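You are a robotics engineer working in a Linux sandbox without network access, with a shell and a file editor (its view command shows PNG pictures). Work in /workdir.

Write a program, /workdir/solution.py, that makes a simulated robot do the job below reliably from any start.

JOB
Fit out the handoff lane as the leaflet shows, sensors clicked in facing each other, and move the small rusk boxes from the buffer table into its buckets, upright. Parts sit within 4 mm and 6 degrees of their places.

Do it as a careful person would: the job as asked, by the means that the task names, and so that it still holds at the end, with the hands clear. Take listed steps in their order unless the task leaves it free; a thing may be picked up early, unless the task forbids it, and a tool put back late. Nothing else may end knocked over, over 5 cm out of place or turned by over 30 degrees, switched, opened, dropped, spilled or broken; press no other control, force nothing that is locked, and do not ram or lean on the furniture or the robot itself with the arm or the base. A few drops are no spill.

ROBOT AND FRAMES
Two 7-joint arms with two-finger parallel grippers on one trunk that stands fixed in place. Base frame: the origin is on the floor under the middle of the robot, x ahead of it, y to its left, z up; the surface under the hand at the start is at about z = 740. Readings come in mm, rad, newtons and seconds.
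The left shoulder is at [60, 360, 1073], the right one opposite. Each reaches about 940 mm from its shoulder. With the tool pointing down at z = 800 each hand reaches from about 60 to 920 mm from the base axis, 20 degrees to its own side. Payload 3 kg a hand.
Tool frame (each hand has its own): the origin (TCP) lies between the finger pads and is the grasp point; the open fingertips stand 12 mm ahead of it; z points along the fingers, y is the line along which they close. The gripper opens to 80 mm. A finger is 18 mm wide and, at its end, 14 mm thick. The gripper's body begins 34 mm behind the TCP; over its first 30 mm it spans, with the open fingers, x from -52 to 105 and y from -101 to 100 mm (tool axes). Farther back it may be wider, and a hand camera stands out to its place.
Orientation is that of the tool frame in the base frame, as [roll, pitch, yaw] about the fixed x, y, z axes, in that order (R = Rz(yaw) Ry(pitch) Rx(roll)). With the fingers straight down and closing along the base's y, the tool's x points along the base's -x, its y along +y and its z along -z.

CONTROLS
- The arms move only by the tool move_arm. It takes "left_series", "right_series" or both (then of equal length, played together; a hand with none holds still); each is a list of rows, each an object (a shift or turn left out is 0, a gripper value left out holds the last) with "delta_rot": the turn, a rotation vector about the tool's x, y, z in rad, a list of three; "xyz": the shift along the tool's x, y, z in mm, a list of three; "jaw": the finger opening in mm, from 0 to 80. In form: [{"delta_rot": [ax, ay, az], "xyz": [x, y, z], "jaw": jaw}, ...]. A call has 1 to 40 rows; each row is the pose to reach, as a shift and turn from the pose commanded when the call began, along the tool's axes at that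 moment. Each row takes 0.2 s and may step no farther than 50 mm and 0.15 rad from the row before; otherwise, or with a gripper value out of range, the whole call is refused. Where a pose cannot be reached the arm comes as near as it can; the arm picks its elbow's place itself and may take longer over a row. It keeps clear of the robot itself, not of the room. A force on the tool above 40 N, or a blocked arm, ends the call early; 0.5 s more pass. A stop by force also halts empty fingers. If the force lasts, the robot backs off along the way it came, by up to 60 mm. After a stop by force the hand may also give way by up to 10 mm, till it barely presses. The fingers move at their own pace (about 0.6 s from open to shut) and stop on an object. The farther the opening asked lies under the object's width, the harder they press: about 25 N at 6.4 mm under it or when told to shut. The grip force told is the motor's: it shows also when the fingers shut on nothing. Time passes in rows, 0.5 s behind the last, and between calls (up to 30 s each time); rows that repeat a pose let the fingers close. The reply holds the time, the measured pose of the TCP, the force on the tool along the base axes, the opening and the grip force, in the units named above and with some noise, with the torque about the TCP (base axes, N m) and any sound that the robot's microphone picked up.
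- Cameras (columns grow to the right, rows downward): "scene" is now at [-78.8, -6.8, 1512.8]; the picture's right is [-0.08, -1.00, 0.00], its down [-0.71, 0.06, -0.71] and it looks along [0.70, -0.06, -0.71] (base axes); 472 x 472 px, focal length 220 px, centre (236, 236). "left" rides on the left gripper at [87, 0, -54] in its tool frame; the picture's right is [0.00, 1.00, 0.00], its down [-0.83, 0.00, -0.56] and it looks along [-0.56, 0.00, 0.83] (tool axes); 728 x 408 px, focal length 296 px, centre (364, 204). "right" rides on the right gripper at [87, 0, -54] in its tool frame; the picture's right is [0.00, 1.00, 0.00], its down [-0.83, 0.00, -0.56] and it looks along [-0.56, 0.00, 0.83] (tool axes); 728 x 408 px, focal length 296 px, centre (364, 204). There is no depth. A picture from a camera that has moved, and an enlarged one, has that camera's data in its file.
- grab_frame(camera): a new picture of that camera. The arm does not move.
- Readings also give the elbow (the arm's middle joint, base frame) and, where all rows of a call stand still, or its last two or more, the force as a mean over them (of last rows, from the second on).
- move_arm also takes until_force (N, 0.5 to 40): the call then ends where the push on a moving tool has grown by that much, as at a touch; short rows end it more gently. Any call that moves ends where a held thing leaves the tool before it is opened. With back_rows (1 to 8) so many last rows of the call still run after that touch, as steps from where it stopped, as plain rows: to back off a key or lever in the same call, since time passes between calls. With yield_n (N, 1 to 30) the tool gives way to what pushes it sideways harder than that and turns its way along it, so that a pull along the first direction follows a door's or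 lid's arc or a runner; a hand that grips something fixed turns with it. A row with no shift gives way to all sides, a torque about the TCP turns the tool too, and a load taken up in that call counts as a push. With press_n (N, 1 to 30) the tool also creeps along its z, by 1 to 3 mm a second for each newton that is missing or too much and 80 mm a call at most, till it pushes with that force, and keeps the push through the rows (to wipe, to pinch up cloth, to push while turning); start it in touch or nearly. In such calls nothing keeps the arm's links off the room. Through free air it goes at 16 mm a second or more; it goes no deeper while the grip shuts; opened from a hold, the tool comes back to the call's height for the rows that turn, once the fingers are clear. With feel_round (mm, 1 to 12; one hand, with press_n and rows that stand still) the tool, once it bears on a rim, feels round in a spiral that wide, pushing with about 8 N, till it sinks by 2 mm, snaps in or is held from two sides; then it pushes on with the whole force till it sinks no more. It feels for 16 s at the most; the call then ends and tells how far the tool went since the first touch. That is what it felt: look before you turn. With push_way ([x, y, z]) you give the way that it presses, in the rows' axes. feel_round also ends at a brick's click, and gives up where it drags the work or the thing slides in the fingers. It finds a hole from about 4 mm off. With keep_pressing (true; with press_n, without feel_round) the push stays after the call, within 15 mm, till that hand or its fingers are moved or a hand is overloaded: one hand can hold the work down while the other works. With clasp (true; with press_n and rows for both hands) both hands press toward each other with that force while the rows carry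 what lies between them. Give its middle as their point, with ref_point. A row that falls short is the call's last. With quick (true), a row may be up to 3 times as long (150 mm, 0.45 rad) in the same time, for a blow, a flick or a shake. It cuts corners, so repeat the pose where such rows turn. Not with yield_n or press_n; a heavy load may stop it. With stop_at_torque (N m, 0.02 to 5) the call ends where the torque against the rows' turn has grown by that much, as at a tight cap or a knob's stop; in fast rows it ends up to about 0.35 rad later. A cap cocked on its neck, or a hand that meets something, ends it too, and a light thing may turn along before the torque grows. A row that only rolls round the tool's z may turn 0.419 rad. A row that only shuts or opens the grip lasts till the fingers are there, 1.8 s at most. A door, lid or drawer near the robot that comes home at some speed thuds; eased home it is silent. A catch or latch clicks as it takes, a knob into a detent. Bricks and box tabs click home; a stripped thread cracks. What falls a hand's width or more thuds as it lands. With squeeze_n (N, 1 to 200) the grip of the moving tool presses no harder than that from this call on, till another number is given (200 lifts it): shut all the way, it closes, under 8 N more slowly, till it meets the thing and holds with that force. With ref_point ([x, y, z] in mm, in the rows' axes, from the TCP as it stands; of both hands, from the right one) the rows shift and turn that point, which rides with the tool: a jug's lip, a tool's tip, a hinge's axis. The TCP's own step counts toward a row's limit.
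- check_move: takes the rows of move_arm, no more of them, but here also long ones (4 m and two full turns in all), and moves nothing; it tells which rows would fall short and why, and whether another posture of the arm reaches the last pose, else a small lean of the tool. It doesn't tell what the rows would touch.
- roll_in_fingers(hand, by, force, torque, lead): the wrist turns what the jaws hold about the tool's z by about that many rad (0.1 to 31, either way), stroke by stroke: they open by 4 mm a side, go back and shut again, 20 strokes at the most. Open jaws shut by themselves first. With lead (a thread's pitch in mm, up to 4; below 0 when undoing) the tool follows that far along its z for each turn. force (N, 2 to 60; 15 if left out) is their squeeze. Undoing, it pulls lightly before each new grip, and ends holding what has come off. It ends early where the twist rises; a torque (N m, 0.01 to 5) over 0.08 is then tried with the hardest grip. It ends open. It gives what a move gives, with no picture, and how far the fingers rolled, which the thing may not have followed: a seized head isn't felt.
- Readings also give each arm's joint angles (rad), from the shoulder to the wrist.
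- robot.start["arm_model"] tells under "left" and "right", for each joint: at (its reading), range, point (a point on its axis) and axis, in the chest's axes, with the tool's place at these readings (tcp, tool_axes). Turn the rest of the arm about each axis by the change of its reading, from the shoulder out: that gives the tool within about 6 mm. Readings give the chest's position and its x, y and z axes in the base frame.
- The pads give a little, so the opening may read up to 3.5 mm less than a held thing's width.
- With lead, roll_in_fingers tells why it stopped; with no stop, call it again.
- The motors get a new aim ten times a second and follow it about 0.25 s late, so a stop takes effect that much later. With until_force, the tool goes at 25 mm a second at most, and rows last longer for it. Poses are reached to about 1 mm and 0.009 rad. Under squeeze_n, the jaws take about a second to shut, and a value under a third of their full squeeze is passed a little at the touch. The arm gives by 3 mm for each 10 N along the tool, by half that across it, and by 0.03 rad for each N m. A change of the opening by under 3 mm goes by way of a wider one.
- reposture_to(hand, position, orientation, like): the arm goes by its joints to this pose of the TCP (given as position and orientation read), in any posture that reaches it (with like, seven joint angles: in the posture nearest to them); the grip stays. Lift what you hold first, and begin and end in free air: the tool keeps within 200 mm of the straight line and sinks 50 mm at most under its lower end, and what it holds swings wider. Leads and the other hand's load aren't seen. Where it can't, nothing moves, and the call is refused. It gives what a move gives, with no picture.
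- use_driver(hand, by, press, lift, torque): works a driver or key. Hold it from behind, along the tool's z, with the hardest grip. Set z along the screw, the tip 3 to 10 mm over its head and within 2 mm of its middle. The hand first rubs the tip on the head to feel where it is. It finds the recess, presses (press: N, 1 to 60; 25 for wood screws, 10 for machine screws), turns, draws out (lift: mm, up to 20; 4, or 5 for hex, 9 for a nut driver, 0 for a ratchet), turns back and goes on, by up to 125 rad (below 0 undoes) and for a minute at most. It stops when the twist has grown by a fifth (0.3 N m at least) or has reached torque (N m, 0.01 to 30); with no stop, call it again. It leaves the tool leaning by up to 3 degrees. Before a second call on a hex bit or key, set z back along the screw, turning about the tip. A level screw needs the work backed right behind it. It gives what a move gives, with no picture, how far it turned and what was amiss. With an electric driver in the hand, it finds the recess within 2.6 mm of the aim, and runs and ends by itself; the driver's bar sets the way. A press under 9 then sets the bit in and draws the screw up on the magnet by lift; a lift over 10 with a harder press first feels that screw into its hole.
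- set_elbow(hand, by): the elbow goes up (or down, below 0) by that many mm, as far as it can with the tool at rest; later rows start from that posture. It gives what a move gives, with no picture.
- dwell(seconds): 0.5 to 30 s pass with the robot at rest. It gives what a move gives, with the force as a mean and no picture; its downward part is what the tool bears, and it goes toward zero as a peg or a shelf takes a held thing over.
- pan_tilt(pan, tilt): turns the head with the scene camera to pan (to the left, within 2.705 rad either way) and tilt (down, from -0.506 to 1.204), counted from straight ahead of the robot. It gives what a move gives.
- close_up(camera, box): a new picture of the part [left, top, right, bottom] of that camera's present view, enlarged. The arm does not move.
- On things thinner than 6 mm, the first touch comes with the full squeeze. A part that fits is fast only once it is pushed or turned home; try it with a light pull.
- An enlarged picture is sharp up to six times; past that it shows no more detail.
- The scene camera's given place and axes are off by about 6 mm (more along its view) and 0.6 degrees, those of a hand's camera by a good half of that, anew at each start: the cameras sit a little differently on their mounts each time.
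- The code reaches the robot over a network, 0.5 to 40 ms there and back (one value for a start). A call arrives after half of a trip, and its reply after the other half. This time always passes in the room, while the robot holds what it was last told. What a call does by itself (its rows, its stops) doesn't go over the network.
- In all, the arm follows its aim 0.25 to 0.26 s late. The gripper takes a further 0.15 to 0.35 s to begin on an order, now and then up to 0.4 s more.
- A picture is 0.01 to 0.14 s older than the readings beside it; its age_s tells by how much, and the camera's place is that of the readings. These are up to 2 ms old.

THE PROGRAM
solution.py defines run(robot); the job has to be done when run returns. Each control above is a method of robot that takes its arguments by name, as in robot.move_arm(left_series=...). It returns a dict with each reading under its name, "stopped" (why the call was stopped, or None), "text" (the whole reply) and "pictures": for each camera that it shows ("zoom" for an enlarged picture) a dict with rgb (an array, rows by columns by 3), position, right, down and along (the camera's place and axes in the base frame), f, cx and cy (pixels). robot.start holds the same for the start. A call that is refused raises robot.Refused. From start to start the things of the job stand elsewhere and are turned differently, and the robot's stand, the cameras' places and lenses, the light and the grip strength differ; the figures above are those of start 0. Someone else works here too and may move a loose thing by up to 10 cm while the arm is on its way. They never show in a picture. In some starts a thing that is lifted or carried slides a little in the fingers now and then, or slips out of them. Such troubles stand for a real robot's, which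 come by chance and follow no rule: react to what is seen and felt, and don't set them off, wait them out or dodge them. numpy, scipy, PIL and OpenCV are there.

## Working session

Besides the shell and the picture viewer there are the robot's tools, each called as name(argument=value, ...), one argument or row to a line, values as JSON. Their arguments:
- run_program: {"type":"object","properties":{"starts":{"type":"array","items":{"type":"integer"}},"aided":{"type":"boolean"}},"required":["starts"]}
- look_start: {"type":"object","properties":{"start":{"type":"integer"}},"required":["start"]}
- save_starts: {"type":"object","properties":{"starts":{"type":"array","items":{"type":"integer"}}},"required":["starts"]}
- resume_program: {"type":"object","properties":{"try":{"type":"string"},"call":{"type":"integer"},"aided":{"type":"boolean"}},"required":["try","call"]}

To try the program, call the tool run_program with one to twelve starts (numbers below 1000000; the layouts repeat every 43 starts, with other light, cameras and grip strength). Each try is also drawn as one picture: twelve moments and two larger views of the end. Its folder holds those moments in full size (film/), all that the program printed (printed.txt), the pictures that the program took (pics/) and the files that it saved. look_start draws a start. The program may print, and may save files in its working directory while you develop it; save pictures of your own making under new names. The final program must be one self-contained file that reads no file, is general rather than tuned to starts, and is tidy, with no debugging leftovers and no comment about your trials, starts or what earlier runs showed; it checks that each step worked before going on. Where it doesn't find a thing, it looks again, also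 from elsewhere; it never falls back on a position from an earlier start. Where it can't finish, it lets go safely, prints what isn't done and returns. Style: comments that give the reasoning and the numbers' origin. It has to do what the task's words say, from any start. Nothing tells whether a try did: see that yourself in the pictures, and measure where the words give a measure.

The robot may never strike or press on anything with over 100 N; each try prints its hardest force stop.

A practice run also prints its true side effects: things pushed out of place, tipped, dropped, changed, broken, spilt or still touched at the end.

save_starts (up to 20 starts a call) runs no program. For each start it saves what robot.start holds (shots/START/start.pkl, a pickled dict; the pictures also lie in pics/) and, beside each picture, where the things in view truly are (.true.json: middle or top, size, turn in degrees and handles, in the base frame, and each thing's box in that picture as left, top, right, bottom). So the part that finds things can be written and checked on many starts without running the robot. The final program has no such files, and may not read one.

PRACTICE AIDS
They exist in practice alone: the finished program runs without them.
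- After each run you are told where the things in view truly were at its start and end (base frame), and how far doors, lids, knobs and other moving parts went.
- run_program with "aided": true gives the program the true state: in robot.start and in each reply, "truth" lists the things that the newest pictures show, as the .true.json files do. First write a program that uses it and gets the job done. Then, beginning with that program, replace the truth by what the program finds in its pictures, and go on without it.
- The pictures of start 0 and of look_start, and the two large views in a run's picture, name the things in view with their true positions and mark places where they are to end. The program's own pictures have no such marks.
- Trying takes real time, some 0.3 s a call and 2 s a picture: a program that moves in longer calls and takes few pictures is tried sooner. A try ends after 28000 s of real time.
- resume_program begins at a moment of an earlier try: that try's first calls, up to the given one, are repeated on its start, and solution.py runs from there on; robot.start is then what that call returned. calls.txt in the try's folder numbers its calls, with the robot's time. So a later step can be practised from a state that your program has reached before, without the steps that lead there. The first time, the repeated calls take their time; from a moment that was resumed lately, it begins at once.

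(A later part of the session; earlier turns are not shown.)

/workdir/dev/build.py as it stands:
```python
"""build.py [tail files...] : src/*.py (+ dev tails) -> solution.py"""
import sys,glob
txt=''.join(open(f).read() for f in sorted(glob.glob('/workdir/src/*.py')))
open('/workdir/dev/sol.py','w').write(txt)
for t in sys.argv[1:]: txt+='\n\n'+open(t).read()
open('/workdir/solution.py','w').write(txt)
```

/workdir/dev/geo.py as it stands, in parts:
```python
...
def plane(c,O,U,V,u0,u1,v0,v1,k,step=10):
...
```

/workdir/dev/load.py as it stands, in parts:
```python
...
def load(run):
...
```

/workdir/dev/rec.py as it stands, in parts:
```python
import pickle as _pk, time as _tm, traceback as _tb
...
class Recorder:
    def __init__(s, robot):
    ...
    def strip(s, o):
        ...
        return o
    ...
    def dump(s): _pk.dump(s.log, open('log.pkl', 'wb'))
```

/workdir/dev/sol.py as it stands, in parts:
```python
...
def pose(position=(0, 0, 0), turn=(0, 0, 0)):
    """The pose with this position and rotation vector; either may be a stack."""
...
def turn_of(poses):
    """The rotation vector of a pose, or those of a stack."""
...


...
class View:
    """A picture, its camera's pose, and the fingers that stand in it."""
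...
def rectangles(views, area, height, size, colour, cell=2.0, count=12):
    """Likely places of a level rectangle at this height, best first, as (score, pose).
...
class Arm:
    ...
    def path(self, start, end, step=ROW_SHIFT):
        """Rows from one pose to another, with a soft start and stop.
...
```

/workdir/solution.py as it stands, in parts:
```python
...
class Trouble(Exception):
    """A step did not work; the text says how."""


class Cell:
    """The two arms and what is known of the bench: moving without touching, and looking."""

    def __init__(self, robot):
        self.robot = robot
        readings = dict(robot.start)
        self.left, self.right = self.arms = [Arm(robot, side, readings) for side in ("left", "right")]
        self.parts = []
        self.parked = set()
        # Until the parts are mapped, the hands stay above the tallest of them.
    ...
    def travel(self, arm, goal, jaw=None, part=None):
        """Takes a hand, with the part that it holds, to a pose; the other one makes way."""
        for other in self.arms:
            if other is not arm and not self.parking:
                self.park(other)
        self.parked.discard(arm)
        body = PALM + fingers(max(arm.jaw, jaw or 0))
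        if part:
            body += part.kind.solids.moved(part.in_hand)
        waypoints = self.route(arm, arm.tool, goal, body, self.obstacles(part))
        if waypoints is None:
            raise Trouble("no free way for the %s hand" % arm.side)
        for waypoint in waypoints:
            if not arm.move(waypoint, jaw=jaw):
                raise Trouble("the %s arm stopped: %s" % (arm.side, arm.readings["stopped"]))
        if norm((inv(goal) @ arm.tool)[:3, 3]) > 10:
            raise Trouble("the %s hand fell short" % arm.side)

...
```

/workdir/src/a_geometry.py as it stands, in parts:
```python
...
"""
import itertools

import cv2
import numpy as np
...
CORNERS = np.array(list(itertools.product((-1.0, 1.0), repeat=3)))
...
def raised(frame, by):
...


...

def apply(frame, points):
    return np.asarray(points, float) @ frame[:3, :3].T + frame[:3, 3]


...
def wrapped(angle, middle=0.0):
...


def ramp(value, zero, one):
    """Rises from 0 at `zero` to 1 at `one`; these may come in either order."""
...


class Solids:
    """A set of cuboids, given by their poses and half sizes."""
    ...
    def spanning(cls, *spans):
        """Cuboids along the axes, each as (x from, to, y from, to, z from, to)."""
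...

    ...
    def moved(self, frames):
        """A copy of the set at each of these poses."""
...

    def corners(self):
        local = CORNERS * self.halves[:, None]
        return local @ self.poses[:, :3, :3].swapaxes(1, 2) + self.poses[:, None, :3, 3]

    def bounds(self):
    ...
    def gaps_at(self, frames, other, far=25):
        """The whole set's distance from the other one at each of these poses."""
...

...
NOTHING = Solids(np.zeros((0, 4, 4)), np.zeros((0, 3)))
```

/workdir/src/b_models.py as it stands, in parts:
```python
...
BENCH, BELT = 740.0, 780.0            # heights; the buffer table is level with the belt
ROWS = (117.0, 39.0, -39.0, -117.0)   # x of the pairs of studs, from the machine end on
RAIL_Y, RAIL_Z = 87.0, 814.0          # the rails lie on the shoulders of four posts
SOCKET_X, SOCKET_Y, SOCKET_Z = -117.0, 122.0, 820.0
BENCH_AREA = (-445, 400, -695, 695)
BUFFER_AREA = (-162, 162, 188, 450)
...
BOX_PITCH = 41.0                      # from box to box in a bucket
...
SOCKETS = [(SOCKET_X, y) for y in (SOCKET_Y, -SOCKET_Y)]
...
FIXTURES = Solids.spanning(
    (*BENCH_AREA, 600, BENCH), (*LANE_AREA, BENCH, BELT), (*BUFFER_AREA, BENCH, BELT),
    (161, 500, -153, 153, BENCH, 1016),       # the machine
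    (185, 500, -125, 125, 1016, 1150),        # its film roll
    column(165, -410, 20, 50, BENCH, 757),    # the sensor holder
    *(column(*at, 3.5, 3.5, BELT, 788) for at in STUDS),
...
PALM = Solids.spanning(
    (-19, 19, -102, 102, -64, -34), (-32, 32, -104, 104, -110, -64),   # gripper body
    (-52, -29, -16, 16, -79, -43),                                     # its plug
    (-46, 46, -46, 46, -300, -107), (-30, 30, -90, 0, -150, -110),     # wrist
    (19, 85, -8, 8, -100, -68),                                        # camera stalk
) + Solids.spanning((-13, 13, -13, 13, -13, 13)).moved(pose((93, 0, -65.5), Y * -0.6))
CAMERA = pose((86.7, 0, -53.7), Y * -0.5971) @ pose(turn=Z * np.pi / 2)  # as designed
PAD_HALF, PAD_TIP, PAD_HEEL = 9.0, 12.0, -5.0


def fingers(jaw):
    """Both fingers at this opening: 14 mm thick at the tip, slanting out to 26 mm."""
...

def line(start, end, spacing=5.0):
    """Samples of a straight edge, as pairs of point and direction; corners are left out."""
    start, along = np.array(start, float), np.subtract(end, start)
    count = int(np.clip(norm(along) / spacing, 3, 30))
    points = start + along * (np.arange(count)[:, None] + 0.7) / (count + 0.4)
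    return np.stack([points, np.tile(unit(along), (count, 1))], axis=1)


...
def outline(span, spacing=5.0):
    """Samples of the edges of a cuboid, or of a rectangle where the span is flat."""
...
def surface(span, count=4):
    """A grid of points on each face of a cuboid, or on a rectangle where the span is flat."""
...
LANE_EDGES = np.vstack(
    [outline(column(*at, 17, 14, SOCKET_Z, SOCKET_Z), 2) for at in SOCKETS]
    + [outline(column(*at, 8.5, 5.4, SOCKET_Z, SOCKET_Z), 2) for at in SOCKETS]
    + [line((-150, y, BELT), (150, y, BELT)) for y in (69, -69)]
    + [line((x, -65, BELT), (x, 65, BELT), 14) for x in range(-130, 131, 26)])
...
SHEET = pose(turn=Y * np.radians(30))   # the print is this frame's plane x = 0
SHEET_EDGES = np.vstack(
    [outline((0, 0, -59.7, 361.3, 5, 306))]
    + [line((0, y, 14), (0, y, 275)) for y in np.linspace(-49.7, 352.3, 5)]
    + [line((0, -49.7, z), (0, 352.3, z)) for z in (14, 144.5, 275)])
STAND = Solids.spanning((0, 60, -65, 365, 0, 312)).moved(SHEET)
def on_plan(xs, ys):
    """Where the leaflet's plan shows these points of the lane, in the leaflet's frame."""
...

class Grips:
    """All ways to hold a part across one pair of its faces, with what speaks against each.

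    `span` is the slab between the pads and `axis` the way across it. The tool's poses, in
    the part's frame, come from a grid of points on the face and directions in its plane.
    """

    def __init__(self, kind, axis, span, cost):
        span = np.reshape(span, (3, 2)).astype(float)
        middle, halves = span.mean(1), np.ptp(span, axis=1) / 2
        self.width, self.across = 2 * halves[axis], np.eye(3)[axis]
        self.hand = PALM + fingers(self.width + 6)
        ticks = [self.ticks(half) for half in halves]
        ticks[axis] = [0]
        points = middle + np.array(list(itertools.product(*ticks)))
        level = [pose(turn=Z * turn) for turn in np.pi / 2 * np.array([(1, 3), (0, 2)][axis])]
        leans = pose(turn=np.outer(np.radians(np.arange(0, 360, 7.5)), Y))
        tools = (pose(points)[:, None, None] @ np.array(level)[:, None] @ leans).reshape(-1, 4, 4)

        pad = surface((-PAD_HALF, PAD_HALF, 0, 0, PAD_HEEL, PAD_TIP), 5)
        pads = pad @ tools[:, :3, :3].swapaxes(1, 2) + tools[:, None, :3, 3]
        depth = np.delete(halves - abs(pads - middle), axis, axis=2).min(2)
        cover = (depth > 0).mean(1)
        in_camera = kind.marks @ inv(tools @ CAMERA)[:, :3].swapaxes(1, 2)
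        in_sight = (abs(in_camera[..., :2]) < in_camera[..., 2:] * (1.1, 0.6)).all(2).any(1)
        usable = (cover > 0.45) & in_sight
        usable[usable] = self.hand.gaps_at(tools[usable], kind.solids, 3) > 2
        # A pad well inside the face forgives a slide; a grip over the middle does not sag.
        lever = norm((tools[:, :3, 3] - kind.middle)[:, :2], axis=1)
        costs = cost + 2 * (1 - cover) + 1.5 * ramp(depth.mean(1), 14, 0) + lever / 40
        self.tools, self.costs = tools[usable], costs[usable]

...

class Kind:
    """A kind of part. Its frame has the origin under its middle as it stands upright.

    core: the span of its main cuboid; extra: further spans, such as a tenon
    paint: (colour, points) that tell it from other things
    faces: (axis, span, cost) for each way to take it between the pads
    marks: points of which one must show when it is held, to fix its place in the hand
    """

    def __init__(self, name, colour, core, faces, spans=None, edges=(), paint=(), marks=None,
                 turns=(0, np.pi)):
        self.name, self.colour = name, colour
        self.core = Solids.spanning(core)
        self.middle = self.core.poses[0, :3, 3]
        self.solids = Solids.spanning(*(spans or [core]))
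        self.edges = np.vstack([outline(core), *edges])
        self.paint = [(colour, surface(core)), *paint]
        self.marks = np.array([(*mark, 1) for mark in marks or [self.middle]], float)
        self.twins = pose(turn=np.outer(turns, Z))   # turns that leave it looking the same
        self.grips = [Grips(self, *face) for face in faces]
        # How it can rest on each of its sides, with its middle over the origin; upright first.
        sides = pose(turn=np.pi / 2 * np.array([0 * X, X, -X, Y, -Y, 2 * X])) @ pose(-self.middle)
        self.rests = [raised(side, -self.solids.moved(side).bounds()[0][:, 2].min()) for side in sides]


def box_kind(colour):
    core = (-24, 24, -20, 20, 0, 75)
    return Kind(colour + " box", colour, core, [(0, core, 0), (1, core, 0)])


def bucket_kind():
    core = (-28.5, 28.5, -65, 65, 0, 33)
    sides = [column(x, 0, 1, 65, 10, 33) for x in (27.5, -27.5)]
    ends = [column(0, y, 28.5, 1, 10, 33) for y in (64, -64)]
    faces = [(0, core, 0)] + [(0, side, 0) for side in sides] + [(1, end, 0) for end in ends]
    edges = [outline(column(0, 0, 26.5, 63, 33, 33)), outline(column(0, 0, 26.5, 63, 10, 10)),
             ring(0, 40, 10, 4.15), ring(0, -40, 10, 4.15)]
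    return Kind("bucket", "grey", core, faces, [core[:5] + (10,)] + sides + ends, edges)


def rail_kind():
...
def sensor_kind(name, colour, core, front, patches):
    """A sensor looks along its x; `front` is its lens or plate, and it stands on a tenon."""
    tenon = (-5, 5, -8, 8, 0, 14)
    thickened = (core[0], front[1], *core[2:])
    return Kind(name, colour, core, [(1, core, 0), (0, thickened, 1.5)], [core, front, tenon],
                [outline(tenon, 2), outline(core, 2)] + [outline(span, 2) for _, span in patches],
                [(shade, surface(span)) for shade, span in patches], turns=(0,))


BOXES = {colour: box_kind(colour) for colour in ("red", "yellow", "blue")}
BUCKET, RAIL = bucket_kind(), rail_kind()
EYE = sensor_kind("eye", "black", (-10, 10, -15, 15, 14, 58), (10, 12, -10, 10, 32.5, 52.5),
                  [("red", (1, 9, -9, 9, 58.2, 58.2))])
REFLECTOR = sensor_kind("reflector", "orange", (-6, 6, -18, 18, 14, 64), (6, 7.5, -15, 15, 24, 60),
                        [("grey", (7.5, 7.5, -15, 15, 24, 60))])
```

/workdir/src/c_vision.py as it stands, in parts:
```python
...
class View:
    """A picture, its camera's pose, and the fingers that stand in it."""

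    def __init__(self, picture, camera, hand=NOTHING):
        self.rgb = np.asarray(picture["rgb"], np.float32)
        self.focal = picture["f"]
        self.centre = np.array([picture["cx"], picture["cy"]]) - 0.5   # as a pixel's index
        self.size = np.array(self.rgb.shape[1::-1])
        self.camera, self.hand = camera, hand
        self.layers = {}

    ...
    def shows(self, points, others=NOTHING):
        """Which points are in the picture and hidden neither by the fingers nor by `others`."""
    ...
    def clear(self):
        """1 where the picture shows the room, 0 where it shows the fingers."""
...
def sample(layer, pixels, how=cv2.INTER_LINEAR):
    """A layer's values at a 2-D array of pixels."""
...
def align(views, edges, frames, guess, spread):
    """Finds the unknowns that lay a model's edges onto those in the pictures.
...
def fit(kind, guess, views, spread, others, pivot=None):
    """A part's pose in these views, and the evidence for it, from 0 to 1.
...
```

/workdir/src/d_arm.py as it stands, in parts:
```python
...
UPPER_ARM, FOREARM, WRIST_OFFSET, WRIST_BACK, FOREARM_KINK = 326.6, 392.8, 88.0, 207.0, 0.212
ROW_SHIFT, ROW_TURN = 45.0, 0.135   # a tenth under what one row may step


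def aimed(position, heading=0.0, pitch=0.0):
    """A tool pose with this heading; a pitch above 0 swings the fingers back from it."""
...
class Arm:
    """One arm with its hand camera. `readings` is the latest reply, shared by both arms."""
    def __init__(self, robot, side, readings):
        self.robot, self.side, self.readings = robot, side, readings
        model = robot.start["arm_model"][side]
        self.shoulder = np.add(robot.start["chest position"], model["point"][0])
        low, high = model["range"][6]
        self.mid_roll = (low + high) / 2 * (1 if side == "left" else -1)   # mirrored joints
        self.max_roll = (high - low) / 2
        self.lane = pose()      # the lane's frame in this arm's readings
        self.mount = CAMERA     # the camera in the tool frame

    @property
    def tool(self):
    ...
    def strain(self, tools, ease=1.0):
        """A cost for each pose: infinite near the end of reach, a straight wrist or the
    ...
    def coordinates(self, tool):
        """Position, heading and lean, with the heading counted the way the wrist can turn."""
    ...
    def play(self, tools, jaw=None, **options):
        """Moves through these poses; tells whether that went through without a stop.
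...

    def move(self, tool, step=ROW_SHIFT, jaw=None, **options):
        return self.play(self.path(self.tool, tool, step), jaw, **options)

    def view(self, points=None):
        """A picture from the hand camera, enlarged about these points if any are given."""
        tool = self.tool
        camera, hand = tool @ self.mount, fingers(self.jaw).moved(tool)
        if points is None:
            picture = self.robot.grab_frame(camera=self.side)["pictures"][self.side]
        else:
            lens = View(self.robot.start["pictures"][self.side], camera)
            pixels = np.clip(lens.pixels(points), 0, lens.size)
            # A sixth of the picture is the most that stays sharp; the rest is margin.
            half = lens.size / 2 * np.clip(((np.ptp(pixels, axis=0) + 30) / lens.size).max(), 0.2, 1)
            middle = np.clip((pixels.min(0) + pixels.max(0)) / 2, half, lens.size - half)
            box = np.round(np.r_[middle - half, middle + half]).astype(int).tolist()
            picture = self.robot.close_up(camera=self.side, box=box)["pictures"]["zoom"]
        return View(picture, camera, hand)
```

View /tmp/m1.png

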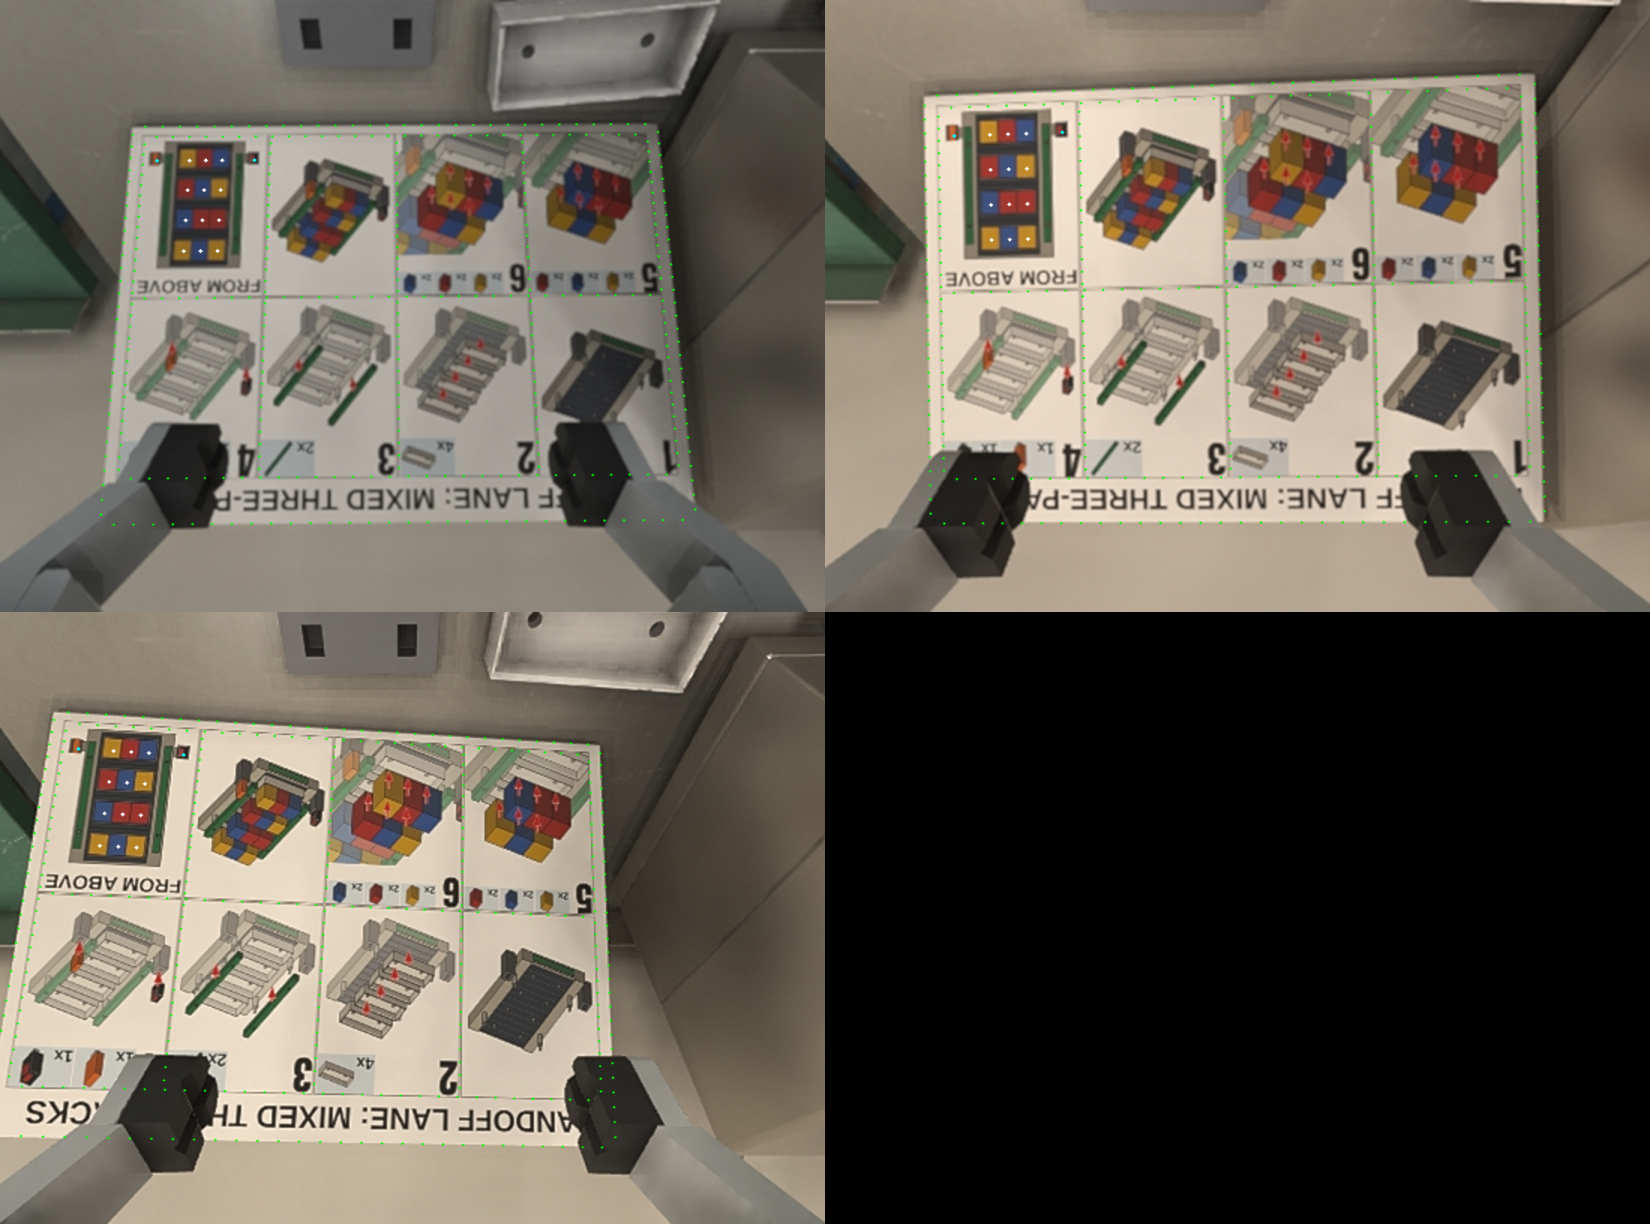

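```bash
cd /workdir && cat > /tmp/t2.py <<'EOF'
import sys; sys.path.insert(0,'/workdir/dev')
from load import *
for st in range(12):
    s=pickle.load(open(f'shots/{st}/start.pkl','rb')); p=s['pictures']['scene']
    T=pose(p['position']); T[:3,:3]=np.array([p['right'],p['down'],p['along']]).T
    t0=time.time()
    r=rectangles([View(p,T)],(450,950,-300,300),780,(310,138),'belt',8,3)
    print(st,[(round(a,2),b[:2,3].round(),round(turn_of(b)[2],2)) for a,b in r],round(time.time()-t0,1), s['head pan, tilt'])
print(s.keys()); print(s['text'][:1500])
log,E=load('010_start0'); print(log[3][2]['text']); print(log[3][2].keys())
EOF
python /tmp/t2.py
```

```text
0 [(0.72, array([651.,   5.]), np.float64(0.0)), (0.36, array([787.,   5.]), np.float64(0.0))] 0.2 [-0.08, 0.785]
1 [(0.72, array([639.,  80.]), np.float64(3.09))] 0.2 [0.061, 0.833]
2 [(0.72, array([667., -51.]), np.float64(0.0)), (0.38, array([811., -51.]), np.float64(0.0))] 0.2 [-0.129, 0.728]
3 [(0.62, array([659.,  45.]), np.float64(0.0)), (0.24, array([558.,  38.]), np.float64(0.11))] 0.2 [-0.023, 0.716]
4 [(0.8, array([699.,   5.]), np.float64(0.0)), (0.42, array([844.,   5.]), np.float64(3.09))] 0.2 [0.005, 0.744]
5 [(0.57, array([723.,  45.]), np.float64(0.0)), (0.29, array([867.,  45.]), np.float64(0.0))] 0.2 [0.105, 0.852]
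6 [(0.67, array([651.,  -3.]), np.float64(0.0)), (0.29, array([795.,  -3.]), np.float64(0.0))] 0.2 [-0.024, 0.848]
7 [(0.64, array([771.,  93.]), np.float64(0.0)), (0.34, array([912.,  90.]), np.float64(3.09)), (0.25, array([843.,  93.]), np.float64(0.0))] 0.2 [0.012, 0.757]
8 [(0.59, array([659., -19.]), np.float64(0.0)), (0.32, array([794., -16.]), np.float64(3.09))] 0.2 [-0.045, 0.773]
9 [(0.65, array([667.,   5.]), np.float64(0.0)), (0.32, array([803.,  13.]), np.float64(0.0))] 0.2 [-0.038, 0.66]
10 [(0.59, array([699., -67.]), np.float64(0.0)), (0.25, array([843., -67.]), np.float64(0.0))] 0.2 [-0.037, 0.787]
11 [(0.52, array([691., -99.]), np.float64(0.0)), (0.21, array([835., -99.]), np.float64(0.0))] 0.2 [-0.147, 0.841]
dict_keys(['stopped', 'text', 'time', 'left_position', 'left_orientation', 'left_contact_force', 'left_moment', 'left_grip_width', 'left_grasp_force', 'left_joint angles', 'left_elbow', 'right_position', 'right_orientation', 'right_contact_force', 'right_moment', 'right_grip_width', 'right_grasp_force', 'right_joint angles', 'right_elbow', 'chest position', 'chest axes', 'head pan, tilt', 'pictures', 'arm_model'])
time: 0.0
left_position: [524.9, 177.7, 1047.5]
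left_orientation: [-3.141, 0.0, -3.142]
left_contact_force: [0.3, 0.4, 0.5]
left_moment: [0.01, 0.0, 0.02]
left_grip_width: 80.1
left_grasp_force: 0.1
left_joint angles: [0.278, -0.117, 0.094, 2.269, 0.014, 0.99, 0.365]
left_elbow: [101.6, 341.0, 1396.4]
right_position: [617.7, -254.4, 1043.0]
right_orientation: [3.141, 0.0, 3.141]
right_contact_force: [0.0, -0.3, 0.4]
right_moment: [-0.02, -0.01, -0.03]
right_grip_width: 79.9
right_grasp_force: 0.1
right_joint angles: [0.105, 0.086, 0.086, 2.037, -0.009, 1.019, 0.192]
right_elbow: [170.6, -343.1, 1379.2]
chest position: [0.0, -0.1, 1072.7]
chest axes: [[1.0, 0.0004, 0.0], [-0.0004, 1.0, 0.0], [0.0, 0.0, 1.0]]
head pan, tilt: [-0.147, 0.841]
time: 4.5
left_position: [557.4, 287.7, 1097.4]
left_orientation: [-3.141, 0.0, -3.14]
left_contact_force: [0.1, -0.2, 0.7]
left_moment: [-0.02, -0.05, 0.01]
left_grip_width: 80.0
left_grasp_force: 0.0
left_joint angles: [0.082, -0.154, 0.059, 2.176, 0.01, 1.119, 0.136]
left_elbow: [95.3, 351.0, 1398.5]
right_position: [565.2, -99.5, 950.1]
right_orientation: [3.138, 0.396, -2.447]
right_contact_force: [-0.2, 0.0, 0.5]
right_moment: [-0.04, -0.03, -0.01]
right_grip_width: 80.2
right_grasp_force: 0.1
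right_joint angles: [0.176, 0.131, 0.309, 2.402, 0.213, 0.234, -0.419]
right_elbow: [171.1, -315.5, 1374.5]
right joints allow a turn about the tool's z of: [2.618, -4.189]
chest position: [-0.1, -0.0, 1072.8]
chest axes: [[1.0, 0.0, 0.0], [0.0, 1.0, 0.0], [0.0, 0.0, 1.0]]
head pan, tilt: [-0.08, 0.785]
dict_keys(['stopped', 'text', 'time', 'left_position', 'left_orientation', 'left_contact_force', 'left_moment', 'left_grip_width', 'left_grasp_force', 'left_joint angles', 'left_elbow', 'right_position', 'right_orientation', 'right_contact_force', 'right_moment', 'right_grip_width', 'right_grasp_force', 'right_joint angles', 'right_elbow', "right joints allow a turn about the tool's z of", 'chest position', 'chest axes', 'head pan, tilt', 'pictures'])
```

```bash
cd /workdir && python - <<'EOF'
p='src/b_models.py'; s=open(p).read()
a=s.index('class Grips:'); 
s=s[:a]+'''class Kind:
    """A kind of part. Its frame has the origin under its middle as it stands upright.

    core: the span of its main cuboid; spans: its whole shape, if that is more
    faces: (axis, span, cost) for each slab that the pads can take between them
    patches: (colour, span) of marks on it
    marks: points of which one must show when it is held, to fix its place in the hand
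    turns: the turns about z that leave it looking the same
    """

    def __init__(self, name, colour, core, faces, spans=None, edges=(), patches=(), marks=None,
                 turns=(0, np.pi)):
        self.name = name
        self.core = Solids.spanning(core)
        self.middle = self.core.poses[0, :3, 3]
        self.solids = Solids.spanning(*(spans or [core]))
        self.edges = np.vstack([outline(core), *edges])
        self.patches = [(colour, core), *patches]
        self.paint = [(shade, surface(span)) for shade, span in self.patches]
        self.marks = np.array([(*mark, 1) for mark in marks or [self.middle]], float)
        self.twins = pose(turn=np.outer(turns, Z))
        self.grips, self.widths, self.costs = map(
            np.concatenate, zip(*(self.grips_on(*face) for face in faces)))
        # How it can rest on each of its sides, with its middle over the origin; upright first.
        sides = pose(turn=np.pi / 2 * np.array([0 * X, X, -X, Y, -Y, 2 * X])) @ pose(-self.middle)
        self.rests = [raised(side, -self.solids.moved(side).bounds()[0][:, 2].min()) for side in sides]

    def grips_on(self, axis, span, cost):
        """Tool poses that hold this slab, with its width and what speaks against each.

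        They come from a grid of points on its face, closer together near the borders, and of
        directions in its plane.
        """
        span = np.reshape(span, (3, 2)).astype(float)
        middle, halves = span.mean(1), np.ptp(span, axis=1) / 2
        inward = np.array([0, 3, 6, 10, 14, 19, 40, 60, 80, 95, 110])
        ticks = [half - inward[inward < half - 2] for half in halves]
        ticks = [np.unique(np.r_[0, tick, -tick]) for tick in ticks]
        ticks[axis] = [0]
        points = middle + np.array(list(itertools.product(*ticks)))
        level = pose(turn=np.outer([(1, 3), (0, 2)][axis], Z * np.pi / 2))
        leans = pose(turn=np.outer(np.radians(np.arange(0, 360, 7.5)), Y))
        tools = (pose(points)[:, None, None] @ level[:, None] @ leans).reshape(-1, 4, 4)

        pads = apply(tools, surface((-PAD_HALF, PAD_HALF, 0, 0, PAD_HEEL, PAD_TIP), 5))
        depth = np.delete(halves - abs(pads - middle), axis, axis=2).min(2)
        cover = (depth > 0).mean(1)
        in_camera = self.marks @ inv(tools @ CAMERA)[:, :3].swapaxes(1, 2)
        in_sight = (abs(in_camera[..., :2]) < in_camera[..., 2:] * (1.1, 0.6)).all(2).any(1)
        usable = (cover > 0.45) & in_sight
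        usable[usable] = hand(2 * halves[axis] + OPENING).gaps_at(tools[usable], self.solids, 3) > 2
        # A pad well inside the face forgives a slide; a grip over the middle does not sag.
        lever = norm((tools[:, :3, 3] - self.middle)[:, :2], axis=1)
        costs = cost + 2 * (1 - cover) + 1.5 * ramp(depth.mean(1), 14, 0) + lever / 40
        return tools[usable], np.full(usable.sum(), 2 * halves[axis]), costs[usable]


'''+s[s.index('def box_kind'):]
s=s.replace('''                [(shade, surface(span)) for shade, span in patches], turns=(0,))''','''                patches, turns=(0,))''')
s=s.replace('''PAD_HALF, PAD_TIP, PAD_HEEL = 9.0, 12.0, -5.0
''','''PAD_HALF, PAD_TIP, PAD_HEEL = 9.0, 12.0, -5.0
OPENING = 6.0   # the least by which the fingers open wider than a part, to pass it
''')
s=s.replace('''def line(start''','''def hand(jaw):
    return PALM + fingers(jaw)


def line(start''')
open(p,'w').write(s)

p='src/a_geometry.py'; s=open(p).read()
s=s.replace('''def apply(frame, points):
    return np.asarray(points, float) @ frame[:3, :3].T + frame[:3, 3]
''','''def apply(frames, points):
    """Points given in a frame, or in each of a stack, as seen from outside it."""
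    origins = frames[..., None, :3, 3] if frames.ndim > 2 else frames[:3, 3]
    return np.asarray(points, float) @ frames[..., :3, :3].swapaxes(-1, -2) + origins
''')
s=s.replace('''        local = CORNERS * self.halves[:, None]
        return local @ self.poses[:, :3, :3].swapaxes(1, 2) + self.poses[:, None, :3, 3]
''','''        return apply(self.poses, CORNERS * self.halves[:, None])
''')
s=s.replace("import itertools\n","import itertools\nfrom collections import namedtuple\n")
open(p,'w').write(s)

p='src/d_arm.py'; s=open(p).read()
s=s.replace('''ROW_SHIFT, ROW_TURN = 45.0, 0.135   # a tenth under what one row may step
''','''ROW_SHIFT, ROW_TURN = 45.0, 0.135   # a tenth under what one row may step
AIM_SHIFT, AIM_TURN = 1.0, np.radians(0.5)   # the arm takes its aim in such steps, along the base axes
''')
s=s.replace('''    def view(self, points=None):''','''    def grip(self, jaw):
        """Opens or shuts the fingers on the spot; such a row lasts till they are there."""
        return self.play([self.tool], jaw)

    def lower(self, by, step, force):
        """Goes straight down (up if below 0) in rows of `step`, until a push of `force` at most."""
        heights = np.linspace(0, -by, int(np.ceil(abs(by) / step)) + 1)[1:]
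        return self.play(raised(self.tool, heights), until_force=force)

    def trim(self, tool, point):
        """Corrects the pose by whole steps of the aim, so that this point of the tool frame
        comes as near as it can to where `tool` puts it. Finer corrections only dither."""
        def whole(error, step):
            return np.fix(error / step + 0.4 * np.sign(error)) * step

        for _ in range(3):
            now, wanted = self.lane @ self.tool, self.lane @ tool
            turn = whole(turn_of(wanted @ inv(now)), AIM_TURN)
            turned = pose(now[:3, 3], turn) @ pose(-now[:3, 3]) @ now
            shift = whole(apply(wanted, point) - apply(turned, point), AIM_SHIFT)
            if not turn.any() and not shift[:2].any():
                break
            self.play([inv(self.lane) @ pose(shift) @ turned] * 3)

    def view(self, points=None):''')
s=s.replace('''        camera, hand = tool @ self.mount, fingers(self.jaw).moved(tool)
''','''        camera = tool @ self.mount
''').replace("return View(picture, camera, hand)","return View(picture, camera, fingers(self.jaw).moved(tool))")
s=s.replace('''    def move(self, tool, step=ROW_SHIFT, jaw=None, **options):
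        return self.play(self.path(self.tool, tool, step), jaw, **options)
''','''    def move(self, tool, jaw=None, settle=0):
        """Moves to a pose, and rests there for `settle` rows: the wrist creeps for a moment."""
        return self.play([*self.path(self.tool, tool), *[tool] * settle], jaw)
''')
s=s.replace('''        self.mount = CAMERA     # the camera in the tool frame
''','''        self.mount = CAMERA     # the camera in the tool frame
        self.load = None        # the part that it holds
''')
open(p,'w').write(s)
p='src/c_vision.py'; s=open(p).read()
s=s.replace("def __init__(self, picture, camera, hand=NOTHING):","def __init__(self, picture, camera, cover=NOTHING):").replace("self.camera, self.hand = camera, hand","self.camera, self.cover = camera, cover").replace("self.hand.","self.cover.")
s=s.replace('''"""A picture, its camera's pose, and the fingers that stand in it."""''','''"""A picture, its camera's pose, and the fingers that cover a part of it."""''')
open(p,'w').write(s)
EOF
cat > src/e_cell.py <<'EOF'


# ------------------------------------------------------------ getting about and looking

TRAVEL_GAP = 14.0     # kept from everything while travelling; the arm tracks to about 3 mm
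CAMERA_TILT = 0.597   # between the hand camera's axis and the fingers
# While a part is unaccounted for it may stand anywhere, so the hands stay above this.
BLANKET = Solids.spanning((*BENCH_AREA, 0, BELT + 80))


class Trouble(Exception):
    """A step did not work; the text says how."""


class Part:
    def __init__(self, kind):
        self.kind = kind
        self.pose = None      # where it was last known to be
        self.lost = True
        self.in_hand = None   # its pose in the tool frame while it is held
        self.place = None     # the place that it fills

    @property
    def solids(self):
        return self.kind.solids.moved(self.pose)


class Cell:
    """The two arms and what is known of the bench: moving without touching, and looking."""

    def __init__(self, robot):
        self.robot = robot
        readings = dict(robot.start)
        self.left, self.right = self.arms = [Arm(robot, side, readings) for side in ("left", "right")]
        self.parts = []
        self.parked = set()
        # Until the leaflet is measured, all the room behind the loose parts counts as taken.
        self.stand = Solids.spanning((0, 200, -300, 450, 0, 312)).moved(pose((190, -533, BENCH)) @ SHEET)

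    def known(self, *but):
        """The fixtures and all parts that lie in known places."""
        return sum((part.solids for part in self.parts
                    if part not in but and not part.lost and part.in_hand is None), FIXTURES + self.stand)

    def obstacles(self):
        unsure = not self.parts or any(part.lost for part in self.parts)
        return self.known() + (BLANKET if unsure else NOTHING)

    def route(self, arm, goal, body):
        """Waypoints of a free way to a tool pose, or None; low ways come first."""
        def drawn_back(tool):
            return pose(X * min(0, -120 - tool[0, 3])) @ tool

        def straightened(tool):
            return aimed(drawn_back(tool)[:3, 3], arm.coordinates(tool)[3])

        def free(waypoints):
            tools = np.vstack([start[None]] + [arm.path(a, b, 12) for a, b in
                                               zip([start] + waypoints, waypoints)])
            if np.isinf(arm.strain(tools[1:], ease=0.4)).any():
                return False
            # The ends may be tighter than TRAVEL_GAP; the gap must open on leaving them.
            gaps = body.gaps_at(tools, obstacles, TRAVEL_GAP)
            steps = norm(np.diff(tools[:, :2, 3], axis=0), axis=1) + 100 * norm(
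                np.diff(tools[:, :3, 0], axis=0), axis=1)
            opening = 0.15 * np.r_[0, np.cumsum(steps)]
            need = np.minimum(gaps[0] + opening, gaps[-1] + opening[-1] - opening)
            return np.all(gaps > np.minimum(need, TRAVEL_GAP) - 1)

        start, obstacles = arm.tool, self.obstacles()
        if free([goal]):
            return [goal]
        for detour, lift in itertools.product((None, drawn_back, straightened), (0, 20, 45, 75, 110, 160)):
            height = max(start[2, 3], goal[2, 3]) + lift
            up, over = (raised(tool, height - tool[2, 3]) for tool in (start, goal))
            waypoints = [up] + ([detour(up), detour(over)] if detour else []) + [over, goal]
            waypoints = [b for a, b in zip([start] + waypoints, waypoints) if abs(a - b).max() > 1e-3]
            if waypoints and free(waypoints):
                return waypoints
        return None

    def steer(self, arm, goal, jaw=None):
        """Takes a hand, with what it holds, round the obstacles to a pose."""
        body = hand(max(arm.jaw, jaw or 0))
        if arm.load:
            body += arm.load.kind.solids.moved(arm.load.in_hand)
        waypoints = self.route(arm, goal, body)
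        if waypoints is None:
            raise Trouble("no free way for the %s hand" % arm.side)
        for waypoint in waypoints:
            if not arm.move(waypoint, jaw, settle=2 * (waypoint is waypoints[-1])):
                raise Trouble("the %s arm stopped: %s" % (arm.side, arm.readings["stopped"]))
        if norm((inv(goal) @ arm.tool)[:3, 3]) > 10:
            raise Trouble("the %s hand fell short" % arm.side)

    def park(self, arm):
        """Puts a hand high up beside its shoulder, clear of the work and of the other one."""
        if arm not in self.parked:
            beside = arm.shoulder + (370, 130 * np.sign(arm.shoulder[1]), -10)
            self.steer(arm, inv(arm.lane) @ aimed(beside))
            self.parked.add(arm)

    def travel(self, arm, goal, jaw=None):
        """Takes a hand to a pose, after the other one has made way."""
        self.park(self.left if arm is self.right else self.right)
        self.parked.discard(arm)
        self.steer(arm, goal, jaw)

    def look(self, target, distance, heading=0.0, slope=0.3, arms=None):
        """Brings a camera to look at the target, as near as can be to the wished distance,
        heading and slope (from straight down). Returns its arm."""
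        turns, slopes, scales = np.array(list(itertools.product(
            np.linspace(-2, 2, 17), np.linspace(0, 0.75, 6), (1, 1.25, 1.6, 2.2)))).T
        tools = aimed(target, heading + turns, CAMERA_TILT - slope - slopes)
        tools[:, :3, 3] -= tools[:, :3, :3] @ CAMERA[:3, 3]
        tools[:, :3, 3] -= (tools @ CAMERA)[:, :3, 2] * distance * scales[:, None]
        costs = abs(turns) + 2 * slopes + 2 * (scales - 1)
        costs[hand(80).gaps_at(tools, self.obstacles()) < 20] = np.inf
        arms = arms or self.arms
        costs = np.array([costs + arm.strain(tools, ease=1.5) + (arm in self.parked) for arm in arms])
        if np.isinf(costs.min()):
            raise Trouble("no camera can get a view")
        which, index = np.unravel_index(costs.argmin(), costs.shape)
        self.travel(arms[which], tools[index], jaw=80)
        return arms[which]
EOF
cat > src/f_survey.py <<'EOF'


# ------------------------------------------------- the lane, the leaflet and the parts

# How well a fit must be borne out: real parts give 0.43 to 0.76, look-alikes up to 0.31.
EVIDENT = 0.37
# How far a resting part may be from a guess at it: shifts, then turns.
RESTING = (2.0, 2.0, 0.7, 0.004, 0.004, 0.04)
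FLOORS = ((BENCH_AREA, BENCH), (BUFFER_AREA, BELT))


def find_lane(cell):
    """Places the lane to about 20 mm, from its blue-grey belt in the head camera."""
    picture = cell.robot.start["pictures"]["scene"]
    for pan, tilt in ((0, 0.8), (0.3, 0.65), (-0.3, 0.9), (0, 0.6)):
        camera = pose(picture["position"])
        camera[:3, :3] = np.transpose([picture[axis] for axis in ("right", "down", "along")])
        for score, at in rectangles([View(picture, camera)], (400, 1000, -400, 400), BELT,
                                    (310, 138), "belt", 8, 1):
            if score > 0.4:   # the belt gives 0.5 to 0.8
                for arm in cell.arms:
                    arm.lane = pose((*at[:2, 3], 0), Z * wrapped(2 * turn_of(at)[2]) / 2)
                return
        for arm in cell.arms:   # up and aside, in case a hand hides the belt
            arm.move(aimed(arm.shoulder + (370, 130 * np.sign(arm.shoulder[1]), 0)))
        cell.robot.pan_tilt(pan=pan, tilt=tilt)
        picture = cell.robot.grab_frame(camera="scene")["pictures"]["scene"]
    raise Trouble("the lane is not in sight")


def find_sockets(cell, arm):
    """Places the lane to about 3 mm, from the two black socket holes in a hand camera."""
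    for distance, heading in ((280, 0), (240, 0.4), (330, -0.4)):
        view = cell.look((-40, 0, BELT), distance, heading, arms=[arm]).view()
        holes = [at[:3, 3] for x, y in SOCKETS for score, at in rectangles(
            [view], (x - 40, x + 40, y - 40, y + 40), SOCKET_Z, (17, 10.8), "black", 1, 1) if score > 0.6]
        if len(holes) == 2 and abs(norm(holes[0] - holes[1]) - 2 * SOCKET_Y) < 15:
            dx, dy, _ = holes[0] - holes[1]
            arm.lane = (arm.lane @ pose(np.mean(holes, 0), Z * np.arctan2(-dx, dy))
                        @ pose((-SOCKET_X, 0, -SOCKET_Z)))
            return
    raise Trouble("the %s camera does not find the sockets" % arm.side)


def calibrate(cell, arm):
    """Measures the lane's pose and the camera's mount together, to some 0.2 mm.

    The parts have only about 0.5 mm of play, while the mount is off by several. Views of the
    lane from all sides tell the one from the other; those from its far end fix its turn.
    """
    side = np.sign(arm.shoulder[1])
    near, far = ((SOCKET_X, way * SOCKET_Y, SOCKET_Z) for way in (side, -side))
    between = (SOCKET_X, 0, SOCKET_Z)
    shots = []
    for target, distance, heading, slope, enlarged in (
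            (between, 190, 0, 0.95, (near, far)), (between, 180, 0, 0.3, (near, far)),
            ((40, 0, BELT), 190, 0, 0.4, ()), (near, 170, side, 0.5, (near,)),
            (far, 170, -1.8 * side, 0.5, (far,)), (between, 260, -2.7 * side, 0.7, (near, far))):
        cell.look(target, distance, heading, slope, [arm])
        shots += [(arm.view(), arm.tool, False)]
        shots += [(arm.view(CORNERS * (20, 20, 0) + socket), arm.tool, True) for socket in enlarged]

    def frames(change):
        lane, mount = pose(change[:3], Z * change[3]), arm.mount @ pose(change[4:7], change[7:])
        return [inv(tool @ mount) @ lane for tool in tools]

    change = np.zeros(10)
    spread = np.array([4, 4, 0.3, 0.02, 4, 4, 5, 0.008, 0.008, 0.008])
    for narrowing in (1, 0.3, 0.1):
        # The enlarged pictures are too narrow for the first, wide search.
        views, tools, _ = zip(*(shot for shot in shots if narrowing < 1 or not shot[2]))
        for view, frame in zip(views, frames(change)):
            view.camera = inv(frame)
        edges = [LANE_EDGES[view.shows(LANE_EDGES[:, 0], FIXTURES)] for view in views]
        views, tools, edges = zip(*(shot for shot in zip(views, tools, edges) if len(shot[2]) > 5))
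        change, agreement = align(views, edges, frames, change, narrowing * spread)
    if agreement.mean() < 0.55:   # a true fit gives about 0.7
        raise Trouble("the %s camera's views of the lane do not agree" % arm.side)
    arm.lane = arm.lane @ pose(change[:3], Z * change[3])
    arm.mount = arm.mount @ pose(change[4:7], change[7:])


def find_leaflet(view):
    """The leaflet's pose, or None: first by the colours of its plan, then by its ruling."""
    boxes = sum(view.colour(colour) for colour in BOXES)
    lightness = view.rgb.min(2)
    paper = ramp(lightness / np.percentile(lightness, 95), 0.5, 0.7)
    x, y, turn = np.reshape(np.meshgrid(
        np.arange(150, 340, 4), np.arange(-700, -380, 2), np.arange(-0.2, 0.21, 0.04)), (3, -1))
    tries = pose(np.c_[x, y, np.full(len(x), BENCH)], np.outer(turn, Z))
    scores = 1.0
    for layer, points in ((boxes, on_plan(ROWS, (-50, -30, 0, 30, 50))),
                          (1 - boxes, on_plan((78, 0, -78), (-BOX_PITCH, 0, BOX_PITCH))),
                          (view.colour("green"), on_plan(range(-120, 121, 30), (RAIL_Y, -RAIL_Y))),
                          (paper, on_plan(range(-60, 121, 30), (125, -125)))):
        pixels = np.clip(view.pixels(apply(tries, points)).round(), 0, view.size - 1).astype(int)
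        scores = scores * (layer * view.clear())[pixels[..., 1], pixels[..., 0]].mean(1)
    if scores.max() < 0.4:   # the plan gives about 0.8, the other panels under 0.15
        return None

    def placed(change):
        return tries[scores.argmax()] @ pose((*change[:2], 0), Z * change[2])

    change = np.zeros(3)
    for narrowing in (1, 0.25):
        edges = SHEET_EDGES[view.shows(apply(placed(change) @ SHEET, SHEET_EDGES[:, 0]), FIXTURES)]
        change, _ = align([view], [edges], lambda change: [inv(view.camera) @ placed(change) @ SHEET],
                          change, narrowing * np.array([4, 3, 0.05]))
    return placed(change)


def read_leaflet(cell):
    """The boxes' colours, row by row from the machine end and from left to right, and the
    sensors from left to right, as the leaflet's plan shows them."""
    def share(colour, x, y):
        points = apply(leaflet, on_plan(x + np.linspace(-10, 10, 5), y + np.linspace(-8, 8, 5)))
        return sample(view.colour(colour), view.pixels(points)[None]).mean()

    for y, distance, heading in ((-400, 330, 0), (-500, 380, 0), (-450, 330, -0.4), (-330, 400, 0)):
        arm = cell.look((305, y, 860), distance, heading, 0.9, [cell.right])
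        leaflet = find_leaflet(arm.view())
        if leaflet is None:
            continue
        view = arm.view(apply(leaflet, on_plan((-160, 160), (-150, 150))))
        shares = np.array([[[share(colour, x, y) for colour in BOXES]
                            for y in (BOX_PITCH, 0, -BOX_PITCH)] for x in ROWS])
        orange = [share("orange", *socket) for socket in SOCKETS]
        if shares.max(2).min() > 0.6 and np.ptp(orange) > 0.25:
            cell.stand = STAND.moved(leaflet)
            pattern = [[list(BOXES.values())[index] for index in row] for row in shares.argmax(2)]
            return pattern, (EYE, REFLECTOR) if orange[1] > orange[0] else (REFLECTOR, EYE)
    raise Trouble("the leaflet cannot be read")


def is_free(cell, kind, at):
    """Whether a part could be there without cutting into anything known."""
    return kind.core.gaps_at(at, cell.known(), 1) > -4


def sightings(cell, kind, views, area, rests):
    """Fits of a kind to each rectangle in the area that could be its top or a mark on its top,
    as (pose, evidence), best first."""
    fits = []
    for (bounds, floor), rest, (colour, span) in itertools.product(FLOORS, rests, kind.patches):
        (low,), (high,) = Solids.spanning(span).moved(rest).bounds()
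        size, top = (high - low)[:2], np.r_[(high + low)[:2] / 2, high[2]]
        common = np.c_[np.maximum(area[::2], bounds[::2]), np.minimum(area[1::2], bounds[1::2])]
        if min(size) < 5 or np.any(np.diff(common) < 1) or top[2] < kind.solids.moved(rest).bounds()[1][:, 2].max() - 3:
            continue
        for _, at in rectangles(views, common.ravel(), floor + top[2], size, colour, count=8):
            for turn in (0, np.pi)[:3 - len(kind.twins)]:
                guess = at @ pose(turn=Z * turn) @ pose(-top) @ rest
                if is_free(cell, kind, guess):
                    fits.append(fit(kind, guess, views, RESTING, cell.known()))
    return sorted(fits, key=lambda found: -found[1])


def check_facing(cell, part):
    """From above a sensor's front and back look alike, so this looks at one of them."""
    middle = apply(part.pose, part.kind.middle)
    heading = np.arctan(part.pose[1, 0] / (part.pose[0, 0] + 1e-9))
    view = cell.look(middle, 200, heading, 0.6).view(part.solids.corners().reshape(-1, 3))
    part.pose, _ = max((fit(part.kind, part.pose @ pose(turn=Z * turn), [view], RESTING, cell.known(part))
                        for turn in (0, np.pi)), key=lambda found: found[1])


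def survey(cell, parts, area, spots, upright=True):
    """Looks at an area from above these spots (x, y, heading), and maps those of the lost
    parts that it finds there."""
    views = [cell.look((x, y, 800), 270, heading).view() for x, y, heading in spots]
    found = []
    for kind in dict.fromkeys(part.kind for part in parts):
        wanted = [part for part in parts if part.kind is kind and part.lost]
        for at, evidence in sightings(cell, kind, views, area, kind.rests[:1 if upright else None]):
            if wanted and evidence > EVIDENT and is_free(cell, kind, at):
                found.append(wanted.pop())
                found[-1].pose, found[-1].lost = at, False
    for part in found:
        if len(part.kind.twins) == 1:
            check_facing(cell, part)


def map_parts(cell):
    """Finds the lane's parts on the bench beside it and the boxes on the buffer table."""
    boxes = [part for part in cell.parts if part.kind in BOXES.values()]
    fittings = [part for part in cell.parts if part not in boxes]
    for parts, area, spots in (
            (fittings, (-330, 260, -660, 30), ((80, -230, 0), (100, -480, 0), (-180, -470, 0), (-200, -150, 0))),
            (boxes, BUFFER_AREA, ((-80, 320, 0), (80, 320, 0), (0, 320, -1.5)))):
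        for turn in (0, 0.9, -0.9):
            lost = [part for part in parts if part.lost]
            if lost:
                survey(cell, lost, area, [(x, y, heading + turn) for x, y, heading in spots])
EOF
cat > dev/x3.py <<'EOF'
def run(robot):
    robot = Recorder(robot)
    out = {}
    try:
        t0 = _tm.process_time()
        cell = Cell(robot)
        find_lane(cell)
        for arm in cell.arms:
            find_sockets(cell, arm); calibrate(cell, arm)
            print(arm.side, arm.lane[:3, 3], 'yaw', turn_of(arm.lane)[2] * 1e3, 'mount', (inv(CAMERA) @ arm.mount)[:3, 3], turn_of(inv(CAMERA) @ arm.mount) * 1e3, 'cpu %.0f' % (_tm.process_time() - t0))
        pattern, sensors = read_leaflet(cell)
        print(' '.join(''.join(k.name[0] for k in r) for r in pattern), [k.name for k in sensors], cell.stand.poses[0, :3, 3])
        cell.parts = [Part(k) for k in [BUCKET] * 4 + [RAIL] * 2 + list(sensors) + sum(pattern, [])]
        map_parts(cell)
        for p in cell.parts:
            if p.lost: print('LOST', p.kind.name)
            elif 'box' not in p.kind.name: print(p.kind.name, p.pose[:3, 3], np.degrees(turn_of(p.pose)[2]).round())
        print('cpu %.0f' % (_tm.process_time() - t0))
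        _pk.dump(dict(lanes=[a.lane for a in cell.arms], mounts=[a.mount for a in cell.arms], stand=(cell.stand.poses, cell.stand.halves),
                      parts=[(p.kind.name, p.pose, p.lost) for p in cell.parts]), open('map.pkl', 'wb'))
    except Exception:
        _tb.print_exc()
    robot.dump()
EOF
python dev/build.py dev/rec.py dev/x3.py && python -c "
import time;t=time.time()
import solution as s;print(time.time()-t,[len(k.grips) for k in (s.BUCKET,s.RAIL,s.EYE,s.REFLECTOR,s.BOXES['red'])])"
```

```text
4.225522518157959 [8332, 4956, 11326, 10077, 13228]
```

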